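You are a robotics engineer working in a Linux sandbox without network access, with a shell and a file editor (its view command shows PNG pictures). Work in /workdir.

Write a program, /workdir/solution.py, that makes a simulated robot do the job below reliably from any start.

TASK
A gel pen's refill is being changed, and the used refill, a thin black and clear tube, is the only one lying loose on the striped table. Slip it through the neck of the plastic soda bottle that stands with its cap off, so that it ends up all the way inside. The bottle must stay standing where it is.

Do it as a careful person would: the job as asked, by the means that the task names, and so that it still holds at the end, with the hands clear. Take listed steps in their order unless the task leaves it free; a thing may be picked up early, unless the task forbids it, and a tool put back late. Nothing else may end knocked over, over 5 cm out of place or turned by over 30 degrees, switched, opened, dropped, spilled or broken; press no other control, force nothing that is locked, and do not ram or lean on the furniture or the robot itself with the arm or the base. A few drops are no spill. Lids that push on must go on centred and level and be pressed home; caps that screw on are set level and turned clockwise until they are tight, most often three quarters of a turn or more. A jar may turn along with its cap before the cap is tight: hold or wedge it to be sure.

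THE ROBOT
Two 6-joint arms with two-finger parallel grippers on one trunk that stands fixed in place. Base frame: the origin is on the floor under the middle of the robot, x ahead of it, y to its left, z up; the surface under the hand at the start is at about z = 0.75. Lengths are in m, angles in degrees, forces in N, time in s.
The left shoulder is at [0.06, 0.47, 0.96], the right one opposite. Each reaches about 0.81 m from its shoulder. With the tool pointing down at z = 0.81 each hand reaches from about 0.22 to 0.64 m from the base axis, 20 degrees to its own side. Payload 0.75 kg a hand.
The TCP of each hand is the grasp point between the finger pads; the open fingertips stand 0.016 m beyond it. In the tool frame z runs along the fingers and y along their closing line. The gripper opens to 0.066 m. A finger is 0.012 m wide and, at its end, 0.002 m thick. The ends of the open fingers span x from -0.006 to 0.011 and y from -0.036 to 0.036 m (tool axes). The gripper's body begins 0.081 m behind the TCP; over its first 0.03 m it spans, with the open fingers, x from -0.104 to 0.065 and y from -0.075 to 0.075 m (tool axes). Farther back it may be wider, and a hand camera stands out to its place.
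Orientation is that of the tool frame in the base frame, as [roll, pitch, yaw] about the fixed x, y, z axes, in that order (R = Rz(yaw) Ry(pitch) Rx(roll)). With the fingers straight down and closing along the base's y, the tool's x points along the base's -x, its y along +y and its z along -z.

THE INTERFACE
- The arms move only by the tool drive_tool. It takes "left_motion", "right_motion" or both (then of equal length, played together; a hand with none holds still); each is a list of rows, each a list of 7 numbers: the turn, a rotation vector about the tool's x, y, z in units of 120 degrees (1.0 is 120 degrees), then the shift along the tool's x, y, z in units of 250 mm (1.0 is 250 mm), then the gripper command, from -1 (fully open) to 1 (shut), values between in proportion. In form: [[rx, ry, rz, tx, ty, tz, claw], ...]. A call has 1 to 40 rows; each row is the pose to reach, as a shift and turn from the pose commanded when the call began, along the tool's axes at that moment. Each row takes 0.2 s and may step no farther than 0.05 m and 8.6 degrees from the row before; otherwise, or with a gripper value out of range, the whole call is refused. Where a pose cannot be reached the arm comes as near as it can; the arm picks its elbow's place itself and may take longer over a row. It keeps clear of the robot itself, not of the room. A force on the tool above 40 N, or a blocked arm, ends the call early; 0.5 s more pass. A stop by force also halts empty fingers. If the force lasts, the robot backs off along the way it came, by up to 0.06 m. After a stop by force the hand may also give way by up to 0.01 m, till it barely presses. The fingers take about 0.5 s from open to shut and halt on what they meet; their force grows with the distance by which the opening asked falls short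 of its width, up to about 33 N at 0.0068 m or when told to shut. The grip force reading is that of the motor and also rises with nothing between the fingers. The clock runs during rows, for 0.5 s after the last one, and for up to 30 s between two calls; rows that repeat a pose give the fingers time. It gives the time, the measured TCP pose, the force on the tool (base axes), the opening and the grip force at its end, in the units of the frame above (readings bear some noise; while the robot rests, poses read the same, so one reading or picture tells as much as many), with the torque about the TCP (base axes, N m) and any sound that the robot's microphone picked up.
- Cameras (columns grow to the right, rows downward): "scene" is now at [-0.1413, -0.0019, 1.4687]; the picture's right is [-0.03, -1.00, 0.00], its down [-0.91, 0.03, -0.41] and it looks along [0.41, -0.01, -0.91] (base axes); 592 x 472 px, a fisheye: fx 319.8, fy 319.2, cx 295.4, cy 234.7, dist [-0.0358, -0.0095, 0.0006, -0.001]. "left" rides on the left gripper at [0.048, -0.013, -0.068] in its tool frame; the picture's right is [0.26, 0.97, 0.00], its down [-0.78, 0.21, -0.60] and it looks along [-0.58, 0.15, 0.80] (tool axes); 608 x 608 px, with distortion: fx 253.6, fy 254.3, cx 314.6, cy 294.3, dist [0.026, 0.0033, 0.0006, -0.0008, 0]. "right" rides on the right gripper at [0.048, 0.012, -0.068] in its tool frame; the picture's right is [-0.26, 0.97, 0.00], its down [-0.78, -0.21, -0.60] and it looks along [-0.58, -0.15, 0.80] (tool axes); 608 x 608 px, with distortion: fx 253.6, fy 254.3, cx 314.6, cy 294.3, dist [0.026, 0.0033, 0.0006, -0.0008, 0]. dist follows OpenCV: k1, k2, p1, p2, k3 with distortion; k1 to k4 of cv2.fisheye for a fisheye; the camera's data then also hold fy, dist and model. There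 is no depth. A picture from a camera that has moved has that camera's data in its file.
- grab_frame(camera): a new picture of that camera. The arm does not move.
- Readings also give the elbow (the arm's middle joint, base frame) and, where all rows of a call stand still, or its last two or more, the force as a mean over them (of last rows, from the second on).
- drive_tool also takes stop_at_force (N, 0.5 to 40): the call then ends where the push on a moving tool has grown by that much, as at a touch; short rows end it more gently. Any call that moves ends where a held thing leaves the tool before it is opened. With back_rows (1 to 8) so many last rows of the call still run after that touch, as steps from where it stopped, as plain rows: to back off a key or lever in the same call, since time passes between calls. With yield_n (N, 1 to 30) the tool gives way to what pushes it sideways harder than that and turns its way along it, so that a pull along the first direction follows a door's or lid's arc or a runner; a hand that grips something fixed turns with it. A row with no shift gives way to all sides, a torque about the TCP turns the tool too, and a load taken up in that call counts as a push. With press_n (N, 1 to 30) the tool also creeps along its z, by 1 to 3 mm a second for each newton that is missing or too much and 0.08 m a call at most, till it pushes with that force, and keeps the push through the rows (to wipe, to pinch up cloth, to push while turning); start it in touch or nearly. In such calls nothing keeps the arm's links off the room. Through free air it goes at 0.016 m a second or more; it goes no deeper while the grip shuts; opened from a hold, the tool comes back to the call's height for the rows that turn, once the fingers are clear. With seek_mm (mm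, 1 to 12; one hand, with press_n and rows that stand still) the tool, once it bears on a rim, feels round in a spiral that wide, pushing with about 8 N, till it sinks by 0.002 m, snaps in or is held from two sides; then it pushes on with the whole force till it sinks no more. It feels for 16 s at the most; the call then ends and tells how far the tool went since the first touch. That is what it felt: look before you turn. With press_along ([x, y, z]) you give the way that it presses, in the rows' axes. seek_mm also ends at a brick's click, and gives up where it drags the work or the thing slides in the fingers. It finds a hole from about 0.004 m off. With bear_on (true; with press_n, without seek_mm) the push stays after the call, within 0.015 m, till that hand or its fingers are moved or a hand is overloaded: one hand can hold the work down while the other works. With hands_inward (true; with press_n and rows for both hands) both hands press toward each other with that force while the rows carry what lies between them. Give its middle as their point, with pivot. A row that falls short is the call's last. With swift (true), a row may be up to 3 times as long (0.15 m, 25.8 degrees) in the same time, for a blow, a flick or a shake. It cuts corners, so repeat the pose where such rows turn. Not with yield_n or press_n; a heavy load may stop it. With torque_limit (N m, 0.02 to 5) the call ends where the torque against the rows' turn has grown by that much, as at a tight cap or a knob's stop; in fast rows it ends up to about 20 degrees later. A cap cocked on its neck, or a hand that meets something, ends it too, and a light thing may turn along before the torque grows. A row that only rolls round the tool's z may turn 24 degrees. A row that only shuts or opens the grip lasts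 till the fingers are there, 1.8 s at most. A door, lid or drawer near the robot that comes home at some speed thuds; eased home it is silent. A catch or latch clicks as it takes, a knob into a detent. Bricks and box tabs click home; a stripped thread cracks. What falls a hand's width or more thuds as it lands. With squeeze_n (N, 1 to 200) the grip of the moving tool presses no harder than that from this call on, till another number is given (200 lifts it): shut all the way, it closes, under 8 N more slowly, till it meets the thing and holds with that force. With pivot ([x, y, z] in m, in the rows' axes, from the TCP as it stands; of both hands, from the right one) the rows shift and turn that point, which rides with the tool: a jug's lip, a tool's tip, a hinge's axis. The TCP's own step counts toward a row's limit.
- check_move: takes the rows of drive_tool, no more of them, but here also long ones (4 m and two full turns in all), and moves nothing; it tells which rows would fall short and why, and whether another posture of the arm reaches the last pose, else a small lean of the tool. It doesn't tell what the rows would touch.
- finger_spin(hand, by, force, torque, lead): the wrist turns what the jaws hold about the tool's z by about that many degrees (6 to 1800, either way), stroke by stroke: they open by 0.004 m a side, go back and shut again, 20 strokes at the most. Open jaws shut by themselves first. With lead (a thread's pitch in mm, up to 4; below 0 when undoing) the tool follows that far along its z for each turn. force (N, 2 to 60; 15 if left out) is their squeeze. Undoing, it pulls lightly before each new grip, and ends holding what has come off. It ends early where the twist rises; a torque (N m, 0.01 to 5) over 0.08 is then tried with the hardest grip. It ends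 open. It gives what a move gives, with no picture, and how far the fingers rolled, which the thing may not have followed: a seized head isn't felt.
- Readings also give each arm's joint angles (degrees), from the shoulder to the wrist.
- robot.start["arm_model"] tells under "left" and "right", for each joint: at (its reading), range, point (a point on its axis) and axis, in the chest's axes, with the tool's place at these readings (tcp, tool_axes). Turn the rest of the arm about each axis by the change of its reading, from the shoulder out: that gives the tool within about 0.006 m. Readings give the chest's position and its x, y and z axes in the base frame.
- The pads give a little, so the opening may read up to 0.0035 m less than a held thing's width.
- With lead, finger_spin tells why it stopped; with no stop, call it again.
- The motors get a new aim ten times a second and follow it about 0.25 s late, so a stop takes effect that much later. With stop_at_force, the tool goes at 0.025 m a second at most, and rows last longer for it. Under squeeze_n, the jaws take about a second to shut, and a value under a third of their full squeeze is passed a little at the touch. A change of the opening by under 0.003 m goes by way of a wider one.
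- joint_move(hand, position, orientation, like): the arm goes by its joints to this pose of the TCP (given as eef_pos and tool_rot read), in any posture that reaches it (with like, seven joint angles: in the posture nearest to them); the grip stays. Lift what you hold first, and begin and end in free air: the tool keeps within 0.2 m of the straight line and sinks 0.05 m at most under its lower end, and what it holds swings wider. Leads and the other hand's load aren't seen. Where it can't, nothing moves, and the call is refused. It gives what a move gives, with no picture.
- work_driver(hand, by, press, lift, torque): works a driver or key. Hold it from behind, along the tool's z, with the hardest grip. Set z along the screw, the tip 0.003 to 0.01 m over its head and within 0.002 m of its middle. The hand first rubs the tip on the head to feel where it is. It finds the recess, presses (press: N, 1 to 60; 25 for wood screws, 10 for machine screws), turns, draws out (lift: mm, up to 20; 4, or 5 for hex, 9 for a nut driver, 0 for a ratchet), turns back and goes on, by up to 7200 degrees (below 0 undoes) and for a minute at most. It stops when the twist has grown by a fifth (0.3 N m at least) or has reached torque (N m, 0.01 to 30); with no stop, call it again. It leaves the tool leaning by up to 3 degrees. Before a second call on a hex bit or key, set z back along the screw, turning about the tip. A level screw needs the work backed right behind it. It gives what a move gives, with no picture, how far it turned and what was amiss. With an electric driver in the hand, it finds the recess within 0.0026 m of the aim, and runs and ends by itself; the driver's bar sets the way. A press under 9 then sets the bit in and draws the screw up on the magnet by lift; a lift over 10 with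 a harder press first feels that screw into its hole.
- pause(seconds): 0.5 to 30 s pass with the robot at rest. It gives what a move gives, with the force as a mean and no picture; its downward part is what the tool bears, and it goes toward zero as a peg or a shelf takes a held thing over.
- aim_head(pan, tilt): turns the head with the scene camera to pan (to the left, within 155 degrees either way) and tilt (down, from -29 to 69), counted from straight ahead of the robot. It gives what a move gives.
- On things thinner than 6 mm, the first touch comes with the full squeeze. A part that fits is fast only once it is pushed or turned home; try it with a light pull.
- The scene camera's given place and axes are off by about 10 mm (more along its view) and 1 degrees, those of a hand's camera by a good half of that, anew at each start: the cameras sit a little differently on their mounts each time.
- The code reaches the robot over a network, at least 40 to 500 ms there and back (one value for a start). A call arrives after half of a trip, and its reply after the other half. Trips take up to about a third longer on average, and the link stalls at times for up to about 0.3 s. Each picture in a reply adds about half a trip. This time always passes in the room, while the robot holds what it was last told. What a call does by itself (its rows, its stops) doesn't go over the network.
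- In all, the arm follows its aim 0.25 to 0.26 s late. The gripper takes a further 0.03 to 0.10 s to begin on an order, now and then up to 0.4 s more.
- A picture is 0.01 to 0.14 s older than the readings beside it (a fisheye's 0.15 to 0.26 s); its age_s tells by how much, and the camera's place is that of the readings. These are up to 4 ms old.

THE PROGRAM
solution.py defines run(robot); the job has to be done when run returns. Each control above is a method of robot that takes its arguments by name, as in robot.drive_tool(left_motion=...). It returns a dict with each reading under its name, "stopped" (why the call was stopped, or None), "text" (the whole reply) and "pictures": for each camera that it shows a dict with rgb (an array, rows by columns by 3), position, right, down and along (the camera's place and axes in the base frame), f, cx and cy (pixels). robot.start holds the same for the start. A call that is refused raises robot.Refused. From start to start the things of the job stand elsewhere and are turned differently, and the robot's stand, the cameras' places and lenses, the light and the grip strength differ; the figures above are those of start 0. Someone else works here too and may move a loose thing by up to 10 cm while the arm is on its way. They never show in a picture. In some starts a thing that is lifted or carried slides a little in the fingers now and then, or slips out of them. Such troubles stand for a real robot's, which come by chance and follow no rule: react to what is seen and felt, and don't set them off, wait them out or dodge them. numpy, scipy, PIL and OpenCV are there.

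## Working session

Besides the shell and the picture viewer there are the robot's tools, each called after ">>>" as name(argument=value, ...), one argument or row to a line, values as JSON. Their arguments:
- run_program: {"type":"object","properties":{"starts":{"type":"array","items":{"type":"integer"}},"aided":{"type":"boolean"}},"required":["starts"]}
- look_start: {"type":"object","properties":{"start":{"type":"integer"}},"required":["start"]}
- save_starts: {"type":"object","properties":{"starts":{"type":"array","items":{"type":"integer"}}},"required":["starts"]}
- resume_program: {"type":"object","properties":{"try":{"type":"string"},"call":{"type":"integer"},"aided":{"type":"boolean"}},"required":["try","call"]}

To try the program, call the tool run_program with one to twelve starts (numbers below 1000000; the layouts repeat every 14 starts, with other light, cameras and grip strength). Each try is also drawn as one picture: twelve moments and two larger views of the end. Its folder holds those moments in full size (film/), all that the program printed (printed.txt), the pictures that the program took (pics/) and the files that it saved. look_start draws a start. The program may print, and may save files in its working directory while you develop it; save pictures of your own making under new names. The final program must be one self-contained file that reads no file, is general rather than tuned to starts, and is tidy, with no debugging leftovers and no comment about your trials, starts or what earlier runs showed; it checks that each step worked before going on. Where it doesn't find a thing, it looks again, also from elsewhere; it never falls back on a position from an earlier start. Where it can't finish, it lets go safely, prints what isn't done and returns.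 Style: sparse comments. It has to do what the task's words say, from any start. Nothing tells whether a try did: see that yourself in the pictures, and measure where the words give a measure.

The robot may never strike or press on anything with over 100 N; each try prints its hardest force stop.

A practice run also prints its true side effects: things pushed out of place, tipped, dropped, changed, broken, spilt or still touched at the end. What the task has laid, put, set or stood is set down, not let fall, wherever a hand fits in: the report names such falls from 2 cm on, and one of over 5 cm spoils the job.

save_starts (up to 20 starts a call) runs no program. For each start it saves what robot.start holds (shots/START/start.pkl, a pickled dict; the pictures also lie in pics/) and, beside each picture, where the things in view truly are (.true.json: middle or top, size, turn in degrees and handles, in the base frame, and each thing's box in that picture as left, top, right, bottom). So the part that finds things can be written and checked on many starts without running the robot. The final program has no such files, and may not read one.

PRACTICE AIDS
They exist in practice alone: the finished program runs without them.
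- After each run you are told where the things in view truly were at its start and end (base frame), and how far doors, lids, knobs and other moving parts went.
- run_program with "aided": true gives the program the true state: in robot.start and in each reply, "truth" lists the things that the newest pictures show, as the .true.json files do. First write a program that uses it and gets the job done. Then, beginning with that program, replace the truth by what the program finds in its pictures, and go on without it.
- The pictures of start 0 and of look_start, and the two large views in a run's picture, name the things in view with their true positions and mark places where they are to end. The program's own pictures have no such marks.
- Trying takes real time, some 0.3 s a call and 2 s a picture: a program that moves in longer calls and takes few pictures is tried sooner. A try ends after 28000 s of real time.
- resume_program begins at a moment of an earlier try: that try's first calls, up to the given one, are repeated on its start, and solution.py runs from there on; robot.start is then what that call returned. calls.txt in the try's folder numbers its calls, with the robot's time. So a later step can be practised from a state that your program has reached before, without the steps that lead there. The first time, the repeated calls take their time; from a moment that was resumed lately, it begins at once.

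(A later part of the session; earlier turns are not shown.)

View /workdir/view/scenes_a.png

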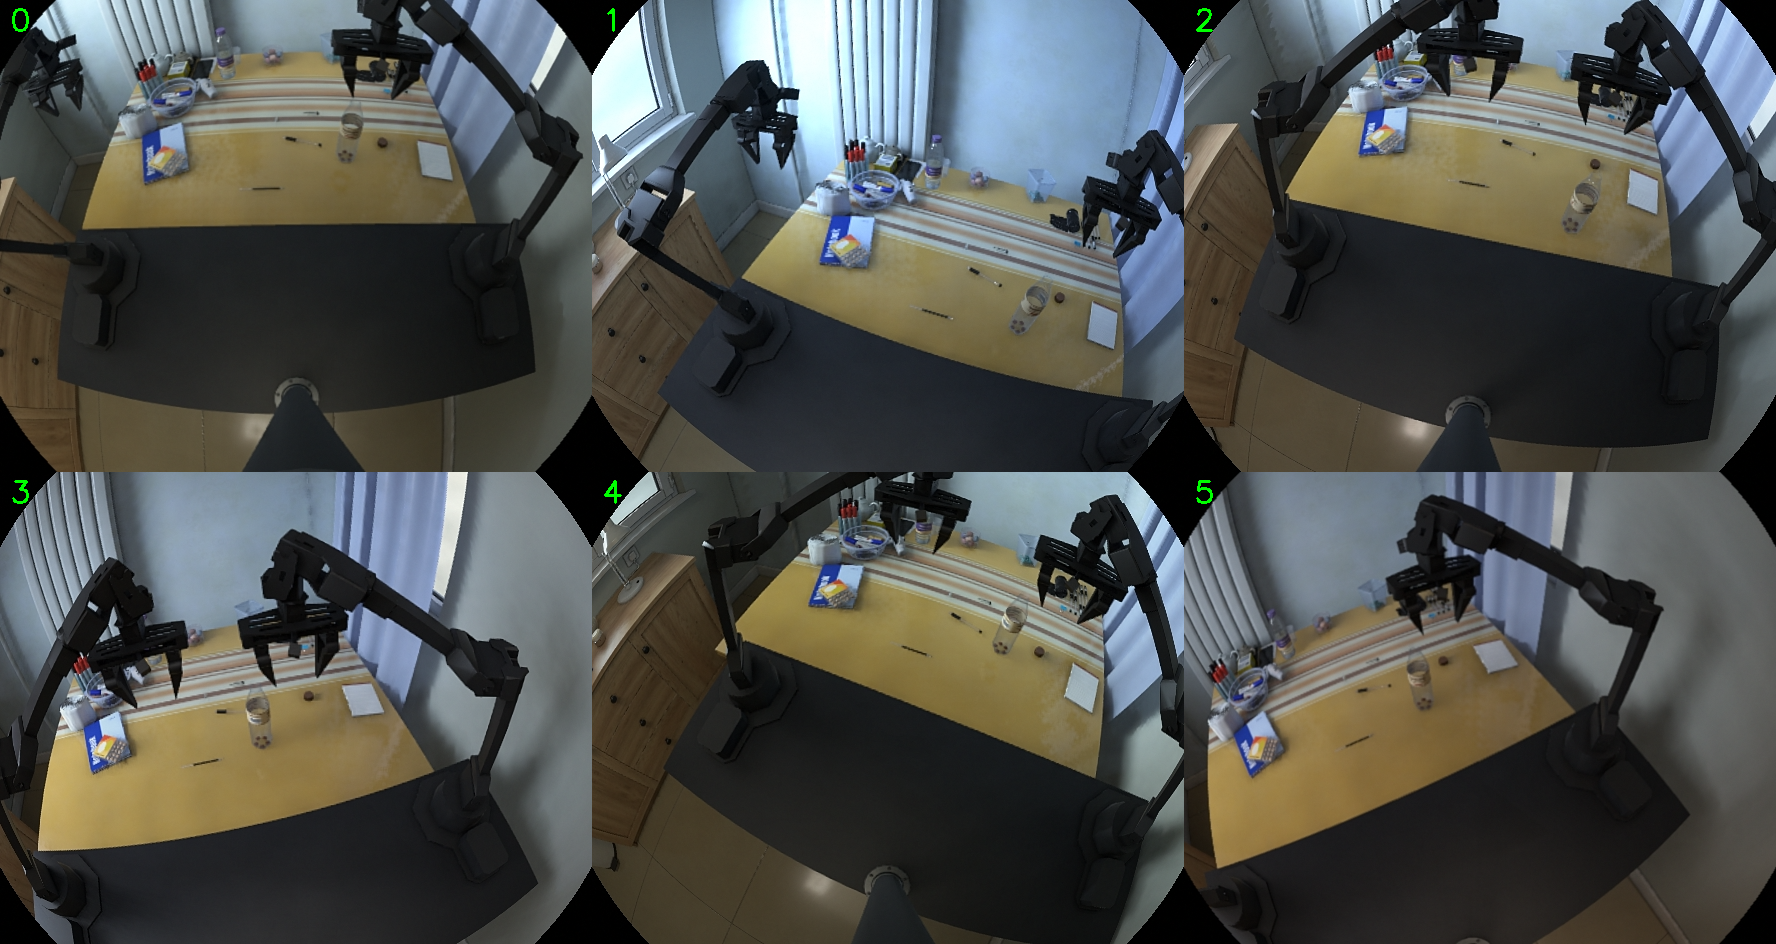

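View /workdir/view/s0.png

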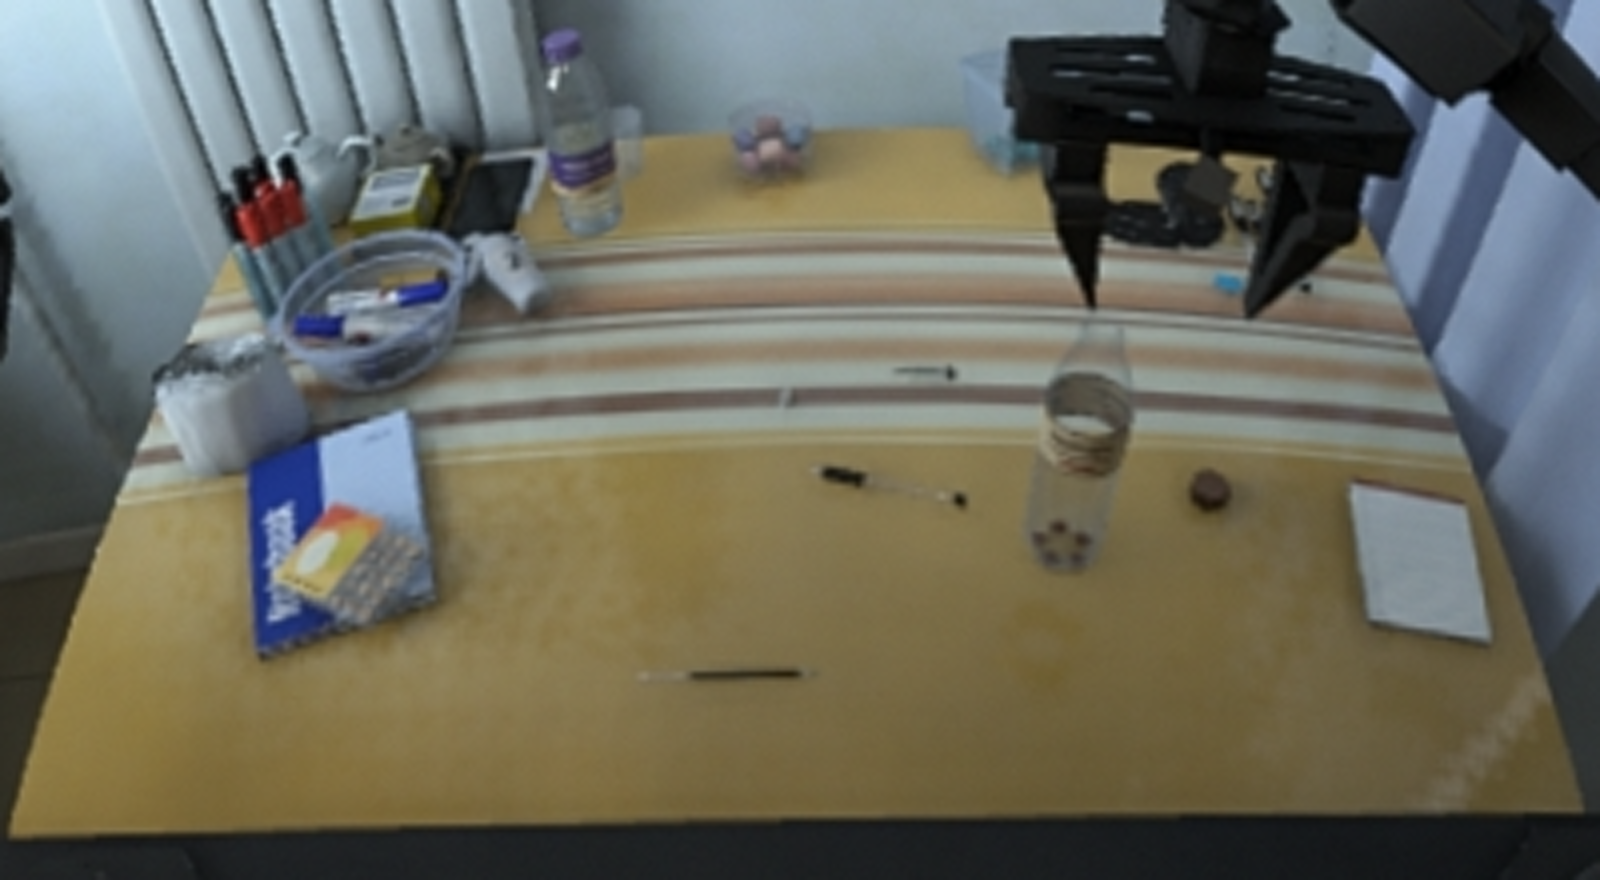

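View /workdir/view/r0.png

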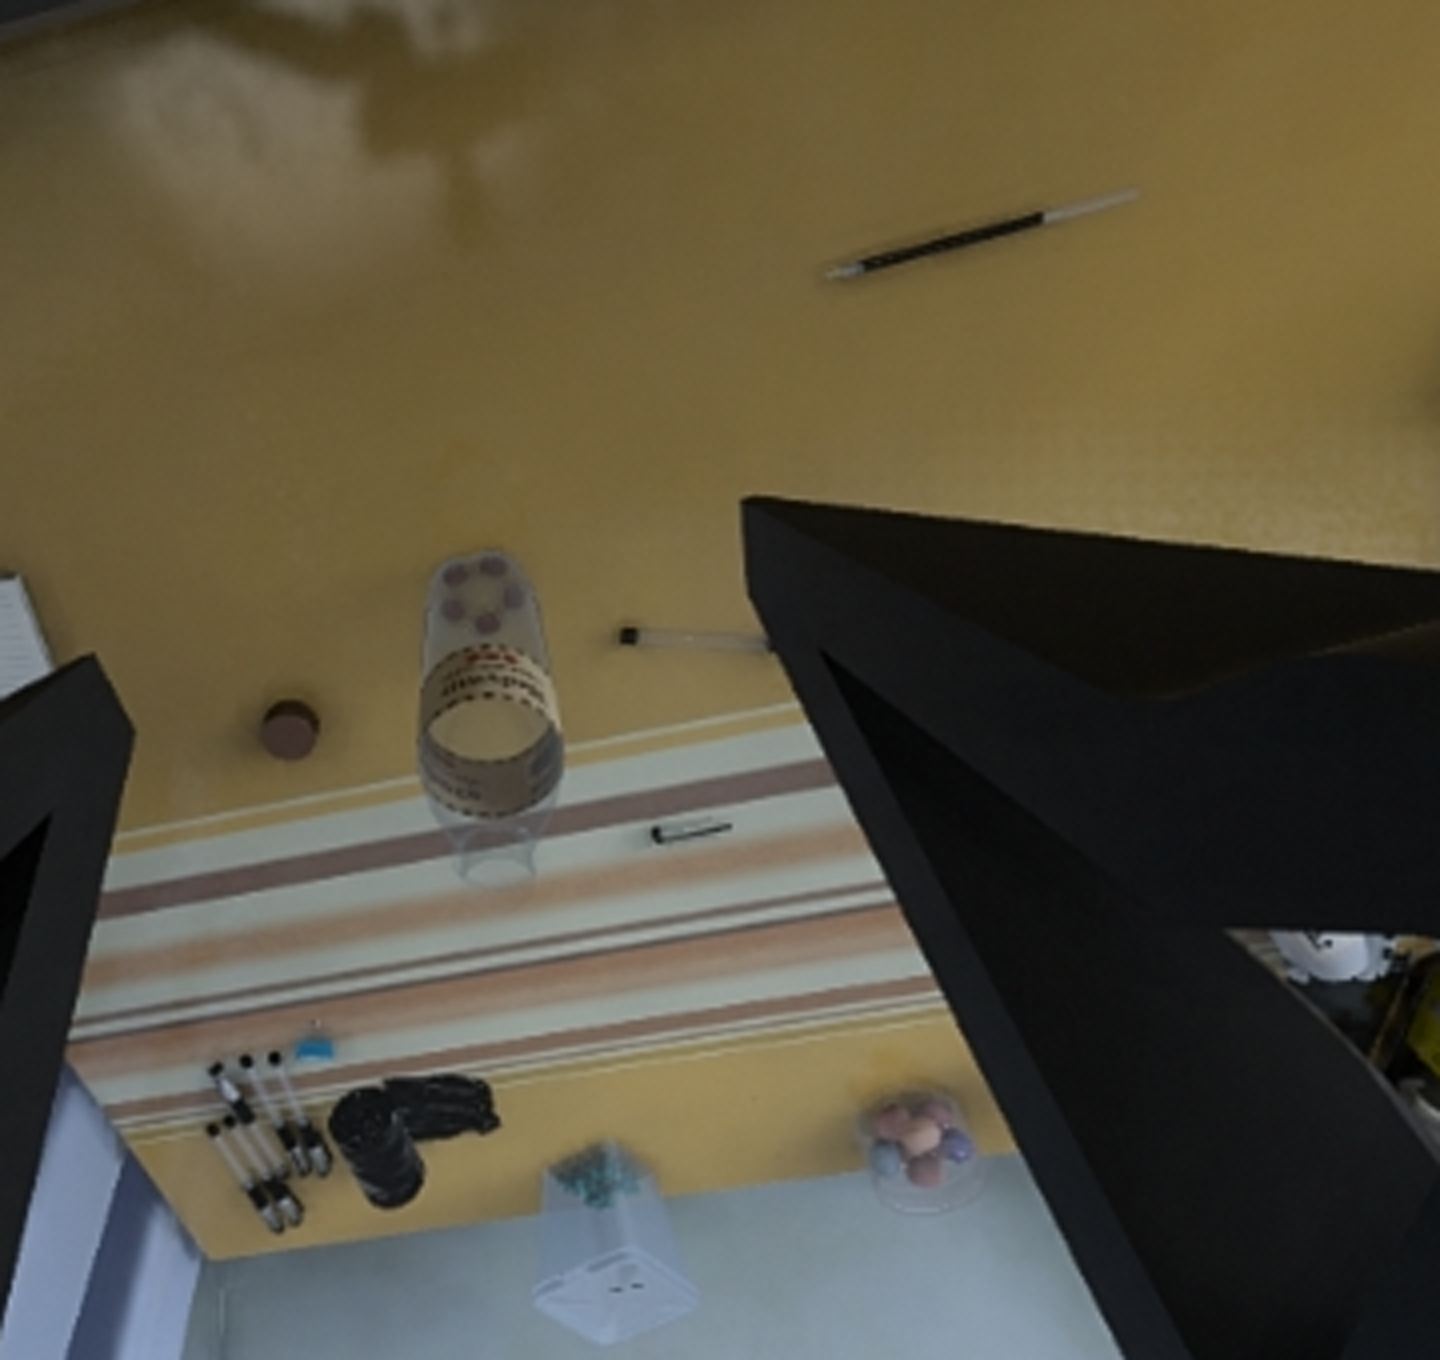

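```bash
mkdir -p /workdir/dev; cd /workdir/dev; cat > kin.py <<'EOF'
import numpy as np
from scipy.spatial.transform import Rotation as Rot

UP = np.array([0.0, 0.0, 1.0])


def unit(v):
    v = np.asarray(v, float)
    return v / np.linalg.norm(v, axis=-1, keepdims=True)


def turn(axis, degrees):
    x, y, z = axis
    k = np.array([[0, -z, y], [z, 0, -x], [-y, x, 0]])
    a = np.radians(degrees)
    return np.eye(3) + np.sin(a) * k + (1 - np.cos(a)) * k @ k


def angle_about(axis, a, b):
    a, b = a - axis * (a @ axis), b - axis * (b @ axis)
    return np.degrees(np.arctan2(axis @ np.cross(a, b), a @ b))


def wrap(degrees):
    return (degrees + 180.0) % 360.0 - 180.0


class Kinematics:
    """Closed-form model of one arm, elbow up."""

    def __init__(self, start, side):
        model = start["arm_model"][side]
        chest, axes = np.array(start["chest position"]), np.array(start["chest axes"])
        self.used = [i for i, a in enumerate(model["axis"]) if np.linalg.norm(a) > 0.5]
        self.at = np.array(model["at"])[self.used]
        self.range = np.array(model["range"])[self.used]
        self.point = chest + np.array(model["point"])[self.used] @ axes
        self.axis = unit(np.array(model["axis"])[self.used] @ axes)
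        self.tcp = chest + np.array(model["tcp"]) @ axes
        self.tool = Rot.from_matrix((np.array(model["tool_axes"]) @ axes).T).as_matrix()
        self.shoulder, self.elbow, self.wrist = self.point[1], self.point[2], self.point[4]
        self.upper = np.linalg.norm(self.elbow - self.shoulder)
        self.fore = np.linalg.norm(self.wrist - self.elbow)
        self.hand = self.tool.T @ (self.tcp - self.wrist)

    def forward(self, q):
        R, t = np.eye(3), np.zeros(3)
        for a, p, d in zip(self.axis, self.point, np.asarray(q) - self.at):
            r = turn(a, d)
            R, t = R @ r, t + R @ (p - r @ p)
        return R @ self.tcp + t, R @ self.tool

    def solve(self, p, R):
        """All (joint angles, elbow, wrist) that give this tool pose."""
        ax = self.axis
        wrist = p - R @ self.hand
        w, w0 = wrist - self.shoulder, self.wrist - self.shoulder
        reach = np.linalg.norm(w)
        if not 0.12 < reach < self.upper + self.fore:
            return []
        bend = np.degrees(np.arccos((reach**2 - self.upper**2 - self.fore**2) / (2 * self.upper * self.fore)))
        upper, fore = self.elbow - self.shoulder, self.wrist - self.elbow
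        d0 = angle_about(ax[0], w0, w)
        d2 = bend - angle_about(ax[2], upper, fore)
        r0, r2 = turn(ax[0], d0), turn(ax[2], d2)
        d1 = angle_about(ax[1], upper + r2 @ fore, r0.T @ w)
        r01 = r0 @ turn(ax[1], d1)
        rest = (r01 @ r2).T @ R @ self.tool.T
        last = rest @ ax[5]
        opening = np.degrees(np.arccos(np.clip(last @ ax[3], -1, 1)))
        found = []
        for sign in (1, -1):
            d4 = sign * opening - angle_about(ax[4], ax[3], ax[5])
            r4 = turn(ax[4], d4)
            d3 = angle_about(ax[3], r4 @ ax[5], last)
            d5 = angle_about(ax[5], ax[4], (turn(ax[3], d3) @ r4).T @ rest @ ax[4])
            q = wrap(self.at + [d0, d1, d2, d3, d4, d5])
            found.append((q, self.shoulder + r01 @ upper, wrist))
        return found

    def margin(self, q):
        return min((q - self.range[:, 0]).min(), (self.range[:, 1] - q).min())
EOF
cat > t1.py <<'EOF'
from kin import *
import pickle,json
np.set_printoptions(precision=3,suppress=True,linewidth=200)
d=pickle.load(open('../shots/0/start.pkl','rb'))
K={s:Kinematics(d,s) for s in ('left','right')}
rng=np.random.default_rng(0)
for s,k in K.items():
    print(k.upper,k.fore,k.hand, np.abs(k.tool-Rot.from_euler('xyz',d[s+'_tool_rot'],degrees=True).as_matrix()).max())
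    for i in range(3):
        q=np.array([rng.uniform(-60,60),rng.uniform(-20,60),rng.uniform(30,100),rng.uniform(-170,170),rng.uniform(-100,120),rng.uniform(-170,170)])
        p,R=k.forward(q)
        print(q,[x[0] for x in k.solve(p,R)])
    for q2 in (2,11.3,20,30,40):
        p,R=k.forward([0,70,q2,0,0,0]); print(q2,p-R@k.hand-k.shoulder,np.linalg.norm(p-R@k.hand-k.shoulder))
def frame(x,z):
    return np.column_stack([x,np.cross(z,x),z])
L=[((0.331,0.086),(0.445,-0.156)),((0.381,0.136),(0.311,-0.163)),((0.381,0.186),(0.506,-0.057)),((0.431,0.036),(0.463,-0.203)),((0.381,0.086),(0.394,-0.22)),((0.431,0.136),(0.481,-0.024)),((0.431,0.086),(0.372,-0.074))]
for r,b in L:
    print('layout',r,b)
    for s,k in K.items():
        u=np.array([0,-1.,0]) if s=='left' else np.array([0,1.,0])
        for a in (0,15,30):
            c,sn=np.cos(np.radians(a)),np.sin(np.radians(a))
            z=-UP*c+u*sn; x=-(u*c+UP*sn)
            R=frame(x,z); p=np.array([*r,0.7525])-u*0.04-z*0.012
            sol=[(round(k.margin(q)),q.round()) for q,_,_ in k.solve(p,R) if k.margin(q)>-5]
            ok=[]
            for yaw in range(-180,180,15):
                h=turn(UP,yaw)[:,0]
                z=h*c-UP*sn; x=UP*c+h*sn
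                R=frame(x,z)
                m=[[k.margin(q) for q,_,_ in k.solve(np.array([*b,zz])-z*0.012,R)] or [-99,-99] for zz in (1.0,1.06,1.12)]
                m=np.min(m,0).max()
                if m>3: ok.append(yaw)
            print('  ',s,a,sol,ok)
EOF
python3 t1.py
```

```text
0.30580171691510755 0.3000327202102718 [0.  0.  0.2] 0.0005407647458378986
[  16.435    1.583   32.868 -164.381   78.919  140.337] [array([  16.431,    1.563,   32.905, -164.378,   78.935,  140.344]), array([ 16.431,   1.563,  32.905,  15.624, -78.937, -39.662])]
[  12.796   38.36    68.054  147.925   79.488 -169.069] [array([  12.793,   38.355,   68.054,  147.923,   79.486, -169.064]), array([ 12.793,  38.355,  68.054, -32.076, -79.488,  10.93 ])]
[  42.889  -17.313   81.076 -110.277   89.899   14.097] [array([  42.891,  -17.314,   81.074, -110.278,   89.9  ,   14.093]), array([  42.891,  -17.314,   81.074,   69.722,  -89.903, -165.913])]
2 [ 0.588 -0.     0.139] 0.6038625080682897
11.3 [ 0.599 -0.     0.092] 0.6058343695578029
20 [ 0.602 -0.     0.047] 0.6040686807713226
30 [ 0.598 -0.    -0.005] 0.5977419827962904
40 [ 0.584 -0.    -0.056] 0.586866543626847
0.30589359353971446 0.29995210113424775 [ 0.  -0.   0.2] 0.0007360004890988939
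[ -24.035   13.815   31.982 -127.744   47.537   50.044] [array([ -24.035,   13.818,   31.954, -127.725,   47.522,   50.018]), array([ -24.035,   13.818,   31.954,   52.272,  -47.526, -129.978])]
[ 13.846  10.694  99.805 163.484  50.819  51.156] [array([ 13.855,  10.695,  99.783, 163.489,  50.797,  51.153]), array([  13.855,   10.695,   99.783,  -16.513,  -50.801, -128.843])]
[ 22.614  11.114  39.457  75.306  15.578 -64.518] [array([ 22.623,  11.118,  39.427,  75.205,  15.577, -64.419]), array([  22.623,   11.118,   39.427, -104.805,  -15.582,  115.591])]
2 [ 0.588 -0.     0.139] 0.6038787501666215
11.3 [ 0.599 -0.     0.092] 0.605845600756472
20 [ 0.602 -0.     0.047] 0.604075176674206
30 [ 0.598 -0.    -0.005] 0.5977430152952883
40 [ 0.584 -0.    -0.056] 0.5868621313637169
layout (0.331, 0.086) (0.445, -0.156)
   left 0 [(35, array([ 52.,  35.,  99.,  -0.,  46., -38.])), (-5, array([ 52.,  35.,  99., 180., -46., 142.]))] [-90, -75, -45, -30]
   left 15 [(39, array([ 47.,  31., 110.,  20.,  30., -60.])), (15, array([  47.,   31.,  110., -160.,  -30.,  120.]))] [-75, -45, -30]
   left 30 [(40, array([  41.,   30.,  118.,   64.,   25., -107.])), (40, array([  41.,   30.,  118., -116.,  -25.,   73.]))] []
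   right 0 [(7, array([ 62.,  63.,  43.,  -0.,  75., -28.])), (-5, array([ 62.,  63.,  43., 180., -75., 152.]))] [-60, -45, -30, -15, 0, 15, 30, 45, 60, 75, 90, 105, 120, 135]
   right 15 [(19, array([ 60.,  51.,  67.,  10.,  49., -36.])), (5, array([  60.,   51.,   67., -170.,  -49.,  144.]))] [-45, -30, -15, 0, 15, 30, 45, 60, 75, 90, 105, 120, 135]
   right 30 [(24, array([ 57.,  46.,  83.,  34.,  30., -60.])), (24, array([  57.,   46.,   83., -146.,  -30.,  120.]))] [-45, -30, -15, 0, 15, 30, 45, 60, 75, 90, 105, 120]
layout (0.381, 0.136) (0.311, -0.163)
   left 0 [(35, array([ 42.,  35.,  99.,  -0.,  46., -48.])), (-5, array([ 42.,  35.,  99., 180., -46., 132.]))] [-120, -105, -90, -75, -60, -45, -30, -15]
   left 15 [(39, array([ 37.,  31., 109.,  22.,  33., -71.])), (17, array([  37.,   31.,  109., -158.,  -33.,  109.]))] [-105, -90, -75, -60, -45, -30]
   left 30 [(39, array([  30.,   31.,  115.,   58.,   31., -110.])), (39, array([  30.,   31.,  115., -122.,  -31.,   70.]))] [-90, -75, -60, -45]
   right 0 [] [-45, -30, -15, 0, 15, 30, 45, 60, 75, 90, 105, 120, 135]
   right 15 [(-4, array([ 58.,  74.,  21.,   8.,  72., -34.])), (-4, array([  58.,   74.,   21., -172.,  -72.,  146.]))] [-45, -30, -15, 0, 15, 30, 45, 60, 75, 90, 105, 120, 135, 150]
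   right 30 [(11, array([ 55.,  59.,  55.,  25.,  43., -50.])), (11, array([  55.,   59.,   55., -155.,  -43.,  130.]))] [-45, -30, -15, 0, 15, 30, 45, 60, 75, 90, 105, 120, 135, 150]
layout (0.381, 0.186) (0.506, -0.057)
   left 0 [(40, array([ 37.,  30., 108.,  -0.,  42., -53.])), (-5, array([ 37.,  30., 108., 180., -42., 127.]))] [-90, -75, -60, -45, -30, -15, 0]
   left 15 [(42, array([ 31.,  28., 115.,  25.,  32., -80.])), (20, array([  31.,   28.,  115., -155.,  -32.,  100.]))] [-90, -75, -60, -45, -30, -15]
   left 30 [(41, array([  23.,   29.,  121.,   59.,   32., -119.])), (41, array([  23.,   29.,  121., -121.,  -32.,   61.]))] [-75, -60, -45, -30]
   right 0 [] [-30, -15, 0, 15, 30, 60, 75, 90, 105]
   right 15 [] [-15, 0, 15, 30, 45, 60, 75, 90, 105]
   right 30 [] [-15, 0, 15, 30, 60, 75, 90]
layout (0.431, 0.036) (0.463, -0.203)
   left 0 [(18, array([ 47.,  52.,  65.,  -0.,  63., -43.])), (-5, array([ 47.,  52.,  65., 180., -63., 137.]))] [-75, -45]
   left 15 [(24, array([ 42.,  46.,  79.,  15.,  46., -57.])), (10, array([  42.,   46.,   79., -165.,  -46.,  123.]))] []
   left 30 [(27, array([ 38.,  43.,  89.,  42.,  36., -85.])), (27, array([  38.,   43.,   89., -138.,  -36.,   95.]))] []
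   right 0 [(2, array([ 52.,  68.,  32.,  -0.,  80., -39.])), (-5, array([ 52.,  68.,  32., 180., -80., 141.]))] [-60, -45, -30, -15, 0, 15, 45, 60, 75, 90, 105, 120, 135]
   right 15 [(15, array([ 48.,  55.,  59.,  12.,  55., -48.])), (7, array([  48.,   55.,   59., -168.,  -55.,  132.]))] [-60, -45, -30, -15, 0, 15, 30, 45, 60, 75, 90, 105, 120]
   right 30 [(20, array([ 44.,  50.,  74.,  35.,  39., -70.])), (20, array([  44.,   50.,   74., -145.,  -39.,  110.]))] [-60, -45, -30, -15, 0, 15, 30, 45, 60, 75, 90, 105, 120]
layout (0.381, 0.086) (0.394, -0.22)
   left 0 [(30, array([ 47.,  40.,  89.,  -0.,  51., -43.])), (-5, array([ 47.,  40.,  89., 180., -51., 137.]))] [-90, -75, -60, -45]
   left 15 [(35, array([ 42.,  35., 100.,  19.,  36., -63.])), (14, array([  42.,   35.,  100., -161.,  -36.,  117.]))] [-60]
   left 30 [(36, array([  37.,   34.,  109.,   54.,   30., -100.])), (36, array([  37.,   34.,  109., -126.,  -30.,   80.]))] []
   right 0 [] [-60, -45, -30, -15, 0, 15, 30, 45, 60, 75, 90, 105, 120, 135]
   right 15 [(13, array([ 55.,  57.,  55.,  10.,  56., -40.])), (5, array([  55.,   57.,   55., -170.,  -56.,  140.]))] [-60, -45, -30, -15, 0, 15, 30, 45, 60, 75, 90, 105, 120, 135]
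   right 30 [(19, array([ 52.,  51.,  72.,  31.,  36., -60.])), (19, array([  52.,   51.,   72., -149.,  -36.,  120.]))] [-60, -45, -30, -15, 0, 15, 30, 45, 60, 75, 90, 105, 120, 135]
layout (0.431, 0.136) (0.481, -0.024)
   left 0 [(30, array([ 38.,  40.,  89.,  -0.,  51., -52.])), (-5, array([ 38.,  40.,  89., 180., -51., 128.]))] [-105, -90, -75, -60, -45, -30, -15, 0]
   left 15 [(34, array([ 33.,  36.,  98.,  20.,  39., -72.])), (15, array([  33.,   36.,   98., -160.,  -39.,  108.]))] [-105, -90, -75, -60, -45, -30, -15, 0]
   left 30 [(34, array([  27.,   36.,  104.,   50.,   36., -103.])), (34, array([  27.,   36.,  104., -130.,  -36.,   77.]))] [-90, -75, -60, -45, -30, -15]
   right 0 [] [-15, 0, 15, 30, 60, 75, 90, 105]
   right 15 [] [-15, 0, 15, 30, 60, 75, 90, 105]
   right 30 [(1, array([ 51.,  69.,  36.,  23.,  53., -49.])), (1, array([  51.,   69.,   36., -157.,  -53.,  131.]))] [0, 15, 30, 60, 75, 90, 105]
layout (0.431, 0.086) (0.372, -0.074)
   left 0 [(25, array([ 43.,  45.,  78.,  -0.,  57., -47.])), (-5, array([ 43.,  45.,  78., 180., -57., 133.]))] [-120, -105, -90, -75, -45, -30, -15, 0]
   left 15 [(30, array([ 38.,  40.,  89.,  18.,  42., -64.])), (13, array([  38.,   40.,   89., -162.,  -42.,  116.]))] [-120, -105, -90, -75, -45, -30, -15, 0]
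   left 30 [(31, array([ 33.,  39.,  98.,  47.,  35., -94.])), (31, array([  33.,   39.,   98., -133.,  -35.,   86.]))] [-105, -90, -75, -45, -30, -15]
   right 0 [] [-45, -30, -15, 0, 15, 30, 45, 60, 75, 90, 105, 120, 135, 150]
   right 15 [(3, array([ 51.,  67.,  36.,  10.,  66., -42.])), (3, array([  51.,   67.,   36., -170.,  -66.,  138.]))] [-45, -30, -15, 0, 15, 30, 45, 60, 75, 90, 105, 120, 135]
   right 30 [(12, array([ 48.,  58.,  59.,  29.,  44., -60.])), (12, array([  48.,   58.,   59., -151.,  -44.,  120.]))] [-30, -15, 0, 15, 30, 45, 60, 75, 90, 105, 120, 135]
```

```bash
cd /workdir/dev; cat > exp1.py <<'EOF'
import pickle, time
np.set_printoptions(precision=4, suppress=True, linewidth=200)
LOG=[]
def frame(x,z):
    return np.column_stack([x,np.cross(z,x),z])
class Bot:
    def __init__(s,robot):
        s.r=robot; s.last=robot.start
        s.cmd={a:s.pose(a) for a in ('left','right')}
        s.claw={'left':-1,'right':-1}
        s.kin={a:Kinematics(robot.start,a) for a in ('left','right')}
        s.truth={}
        s.note('start',robot.start)
    def note(s,tag,rep):
        for o in (rep.get('truth') or {}).get('things',[]) if isinstance(rep.get('truth'),dict) else (rep.get('truth') or []):
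            s.truth[o['name']]=o
        LOG.append((tag,rep,dict(s.cmd)))
        if 'left_eef_pos' in rep: s.last=rep
        return rep
    def pose(s,a):
        return np.array(s.last[a+'_eef_pos']),Rot.from_euler('xyz',s.last[a+'_tool_rot'],degrees=True).as_matrix()
    def show(s,a,tag=''):
        p,R=s.pose(a); cp,cR=s.cmd[a]
        print(tag,a,'t',s.last['t'],'p',p,'err',((p-cp)*1000).round(1),np.degrees(Rot.from_matrix(R@cR.T).as_rotvec()).round(1),'F',s.last[a+'_force'],'gap',s.last[a+'_finger_gap'],s.last[a+'_gripper_force'],'q',s.last[a+'_joint angles'],s.last['stopped'])
    def path(s,a,poses,claw=None,**kw):
        if claw is not None: s.claw[a]=claw
        for i in range(0,len(poses),40):
            p0,R0=s.cmd[a]
            rows=[[*(np.degrees(Rot.from_matrix(R0.T@R).as_rotvec())/120),*(R0.T@(p-p0)/0.25),s.claw[a]] for p,R in poses[i:i+40]]
            rows=[[float(v) for v in r] for r in rows]
            s.cmd[a]=poses[i:i+40][-1]
            rep=s.note('drive',s.r.drive_tool(**{a+'_motion':rows},**kw))
        s.show(a)
        return rep
    def move(s,a,p,R=None,claw=None,step=0.03,hold=0,**kw):
        p0,R0=s.cmd[a]
        R=R0 if R is None else R
        rv=Rot.from_matrix(R0.T@R).as_rotvec()
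        n=max(1,int(np.ceil(max(np.linalg.norm(p-p0)/step,np.degrees(np.linalg.norm(rv))/7))))
        poses=[(p0+(p-p0)*t,R0@Rot.from_rotvec(rv*t).as_matrix()) for t in np.arange(1,n+1)/n]
        return s.path(a,poses+poses[-1:]*hold,claw,**kw)
    def jmove(s,a,p,R,q):
        s.cmd[a]=(p,R)
        rep=s.note('jmove',s.r.joint_move(hand=a,position=[float(v) for v in p],orientation=[float(v) for v in Rot.from_matrix(R).as_euler('xyz',degrees=True)],like=[float(v) for v in np.insert(q,2,0)]))
        s.show(a,'jm'); return rep
    def grab(s,c,tag=''):
        rep=s.note('grab '+c+' '+tag,s.r.grab_frame(camera=c))
        print('grab',c,tag,len(LOG)-1,{k:v for k,v in s.truth['old refill'].items()})
        return rep
def run(robot):
    try: go(robot)
    finally: pickle.dump(LOG,open('log.pkl','wb'))
def go(robot):
    b=Bot(robot)
    print(dir(robot))
    rep=b.note('head',robot.aim_head(pan=0,tilt=48)); print(rep['text'],rep.keys(),rep['pictures'].keys())
    rep=b.grab('scene'); print(rep['text'],rep.keys())
    c=np.array(b.truth['old refill']['centre']); bo=np.array(b.truth['soda bottle']['centre'])
    Rd=frame(np.array([-1.,0,0]),-UP)
    rep=b.move('right',np.array([0.3,-0.47,1.17]),Rd); print(rep['text'],rep.keys(),rep['pictures'].keys())
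    u=np.array([0,-1.,0]); R=frame(-u,-UP); g=c-u*0.04
    b.move('left',np.array([g[0],g[1]+0.05,1.0]),R); b.grab('left')
    q=max((x[0] for x in b.kin['left'].solve(g+UP*0.14,R)),key=b.kin['left'].margin)
    rep=b.jmove('left',g+UP*0.14,R,q); print(rep['text']); b.grab('left')
    b.move('left',g+UP*0.14,R,claw=1,hold=3); b.grab('left')
    b.move('left',g+UP*0.08,R,claw=0.2,hold=2); b.grab('left')
    b.move('left',g+UP*0.045,R); b.grab('left'); b.grab('scene')
    for h in np.arange(0.035,0.0,-0.003):
        b.move('left',g+UP*h,R)
    b.grab('left')
    rep=b.move('left',b.cmd['left'][0],claw=1,hold=3); print(rep['text']); b.grab('left')
    b.move('left',g+UP*0.1); b.grab('left')
    b.move('left',g+UP*0.3); b.grab('left')
    k=b.kin['left']
    h=turn(UP,-35)[:,0]; Ri=frame(UP,h)
    neck=np.array([bo[0],bo[1],0.98])
    p=neck+UP*0.16-h*0.05
    sols=k.solve(p,Ri); print(sols)
    q=max((x[0] for x in sols),key=lambda q:q[4])
    b.jmove('left',p,Ri,q); b.grab('left'); b.grab('scene')
    b.move('left',neck+UP*0.14-h*0.013); b.grab('left')
    b.move('right',np.array([0.32,-0.30,1.1]),turn(UP,55)@Rd); b.grab('right')
    b.move('right',np.array([0.36,-0.27,1.03]),turn(UP,55)@turn([0,1,0],-15)@Rd); b.grab('right'); b.grab('scene')
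EOF
cat kin.py exp1.py > ../solution.py
```

```text
(no output)
```

>>> run_program(
  starts=[0],
  aided=true,
)

```text
start 0: the program crashed; ended at 32 s after 34 calls; force stops 1, the hardest at 59 N; side effects: pen refill is still touched; picture: runs/002_start0/film.png
truly, at the start (base frame, m): old refill middle [0.331, 0.086, 0.752], turned 0.0 degrees; soda bottle middle [0.445, -0.156, 0.865], turned 18.0 degrees; wooden bead middle [0.4, 0.385, 0.771], turned 160.0 degrees; wooden bead middle [0.395, 0.371, 0.771], turned 35.0 degrees; case lid middle [0.434, 0.381, 0.779], turned to -0.0 degrees (shut 0.0, open 170.0); wooden bead middle [0.386, 0.358, 0.771], turned -90.0 degrees; wooden bead middle [0.414, 0.378, 0.771], turned -175.0 degrees; wooden bead middle [0.409, 0.364, 0.771], turned 60.0 degrees; wooden bead middle [0.4, 0.351, 0.771], turned -65.0 degrees; wooden bead middle [0.428, 0.371, 0.771], turned -150.0 degrees; wooden bead middle [0.423, 0.357, 0.771], turned 85.0 degrees; bead case middle [0.434, 0.381, 0.771], turned -117.0 degrees; wooden bead middle [0.415, 0.344, 0.771], turned -40.0 degrees; wooden bead middle [0.442, 0.363, 0.771], turned -125.0 degrees; wooden bead middle [0.438, 0.35, 0.771], turned 109.0 degrees; wooden bead middle [0.429, 0.337, 0.771], turned -14.0 degrees
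truly, at the end (base frame, m): old refill middle [0.324, 0.081, 1.038], turned 178.0 degrees; soda bottle middle [0.445, -0.156, 0.865], turned 18.0 degrees; gel pen middle [0.502, -0.029, 0.755], turned 164.0 degrees; case lid middle [0.434, 0.381, 0.779], turned to -0.0 degrees (shut 0.0, open 170.0); bead case middle [0.434, 0.381, 0.771], turned -117.0 degrees; nose cone middle [0.6, 0.05, 0.759], turned -90.0 degrees; scribble pad middle [0.445, -0.45, 0.754], turned -98.0 degrees; upper notebook cover middle [0.487, 0.413, 0.764], turned to -0.0 degrees (shut 0.0, open 178.0); notebook middle [0.487, 0.413, 0.76], turned -72.0 degrees; lower notebook cover middle [0.486, 0.411, 0.757], turned to -0.0 degrees (shut 0.0, open 178.0)
truly, parts that move: case lid turns from 0 (shut) to 170 (open) degrees: -0 at the start, -0 to -0 on the way, -0 at the end; upper notebook cover turns from 0 (shut) to 178 (open) degrees: -0 at the start, -0 to -0 on the way, -0 at the end; lower notebook cover turns from 0 (shut) to 178 (open) degrees: -0 at the start, -0 to -0 on the way, -0 at the end
eft hand): the force on the tool passed its limit at 59 N (the readings are from after the stop); the commanded pose is now the measured one
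grab left  29 {'name': 'old refill', 'centre': [0.322, 0.082, 0.753], 'size': [0.005, 0.005, 0.128], 'yaw': -2.0, 'tilt': 90, 'foot_top_z': [0.75, 0.755]}
 left t 29.4 p [0.3218 0.1284 0.8497] err [-9.2  2.4 -2.3] [ 1.6  1.3 -0.4] F [0.2, 0.5, -8.0] gap 0.0038 32.9 q [52.6, 25.2, 0.0, 96.2, 0.0, 60.6, -37.9] None
grab left  31 {'name': 'old refill', 'centre': [0.319, 0.087, 0.835], 'size': [0.005, 0.005, 0.128], 'yaw': 177.0, 'tilt': 92, 'foot_top_z': [0.83, 0.841]}
 left t 31.8 p [0.3256 0.1225 1.0511] err [-5.4 -3.5 -0.9] [ 1.3  1.  -0.5] F [-0.9, 0.4, -8.0] gap 0.0038 33.2 q [52.6, 16.9, 0.0, 69.0, 0.0, 95.8, -37.9] None
grab left  33 {'name': 'old refill', 'centre': [0.325, 0.081, 1.038], 'size': [0.005, 0.005, 0.128], 'yaw': 178.0, 'tilt': 91, 'foot_top_z': [1.033, 1.043]}
[(array([ 69.4984,  34.0301,  62.7657, -99.8327,  35.0943, -78.1156]), array([0.1361, 0.2664, 1.1753]), array([ 0.2404, -0.0127,  1.1399])), (array([ 69.4984,  34.0301,  62.7657,  80.1772, -35.0965, 101.8726]), array([0.1361, 0.2664, 1.1753]), array([ 0.2404, -0.0127,  1.1399]))]
solution.py:133: UserWarning: Gimbal lock detected. Setting third angle to zero since it is not possible to uniquely determine all angles.
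  try: go(robot)
Traceback (most recent call last):
  File "solution.py", line 133, in run
    try: go(robot)
         ~~^^^^^^^
  File "solution.py", line 162, in go
    b.jmove('left',p,Ri,q); b.grab('left'); b.grab('scene')
    ~~~~~~~^^^^^^^^^^^^^^^
  File "solution.py", line 126, in jmove
    rep=s.note('jmove',s.r.joint_move(hand=a,position=[float(v) for v in p],orientation=[float(v) for v in Rot.from_matrix(R).as_euler('xyz',degrees=True)],like=[float(v) for v in np.insert(q,2,0)]))
                       ~~~~~~~~~~~~~~^^^^^^^^^^^^^^^^^^^^^^^^^^^^^^^^^^^^^^^^^^^^^^^^^^^^^^^^^^^^^^^^^^^^^^^^^^^^^^^^^^^^^^^^^^^^^^^^^^^^^^^^^^^^^^^^^^^^^^^^^^^^^^^^^^^^^^^^^^^^^^^^^^^^^^^^^^^^^^^^^
Refused: it found no way there; nothing moved
```

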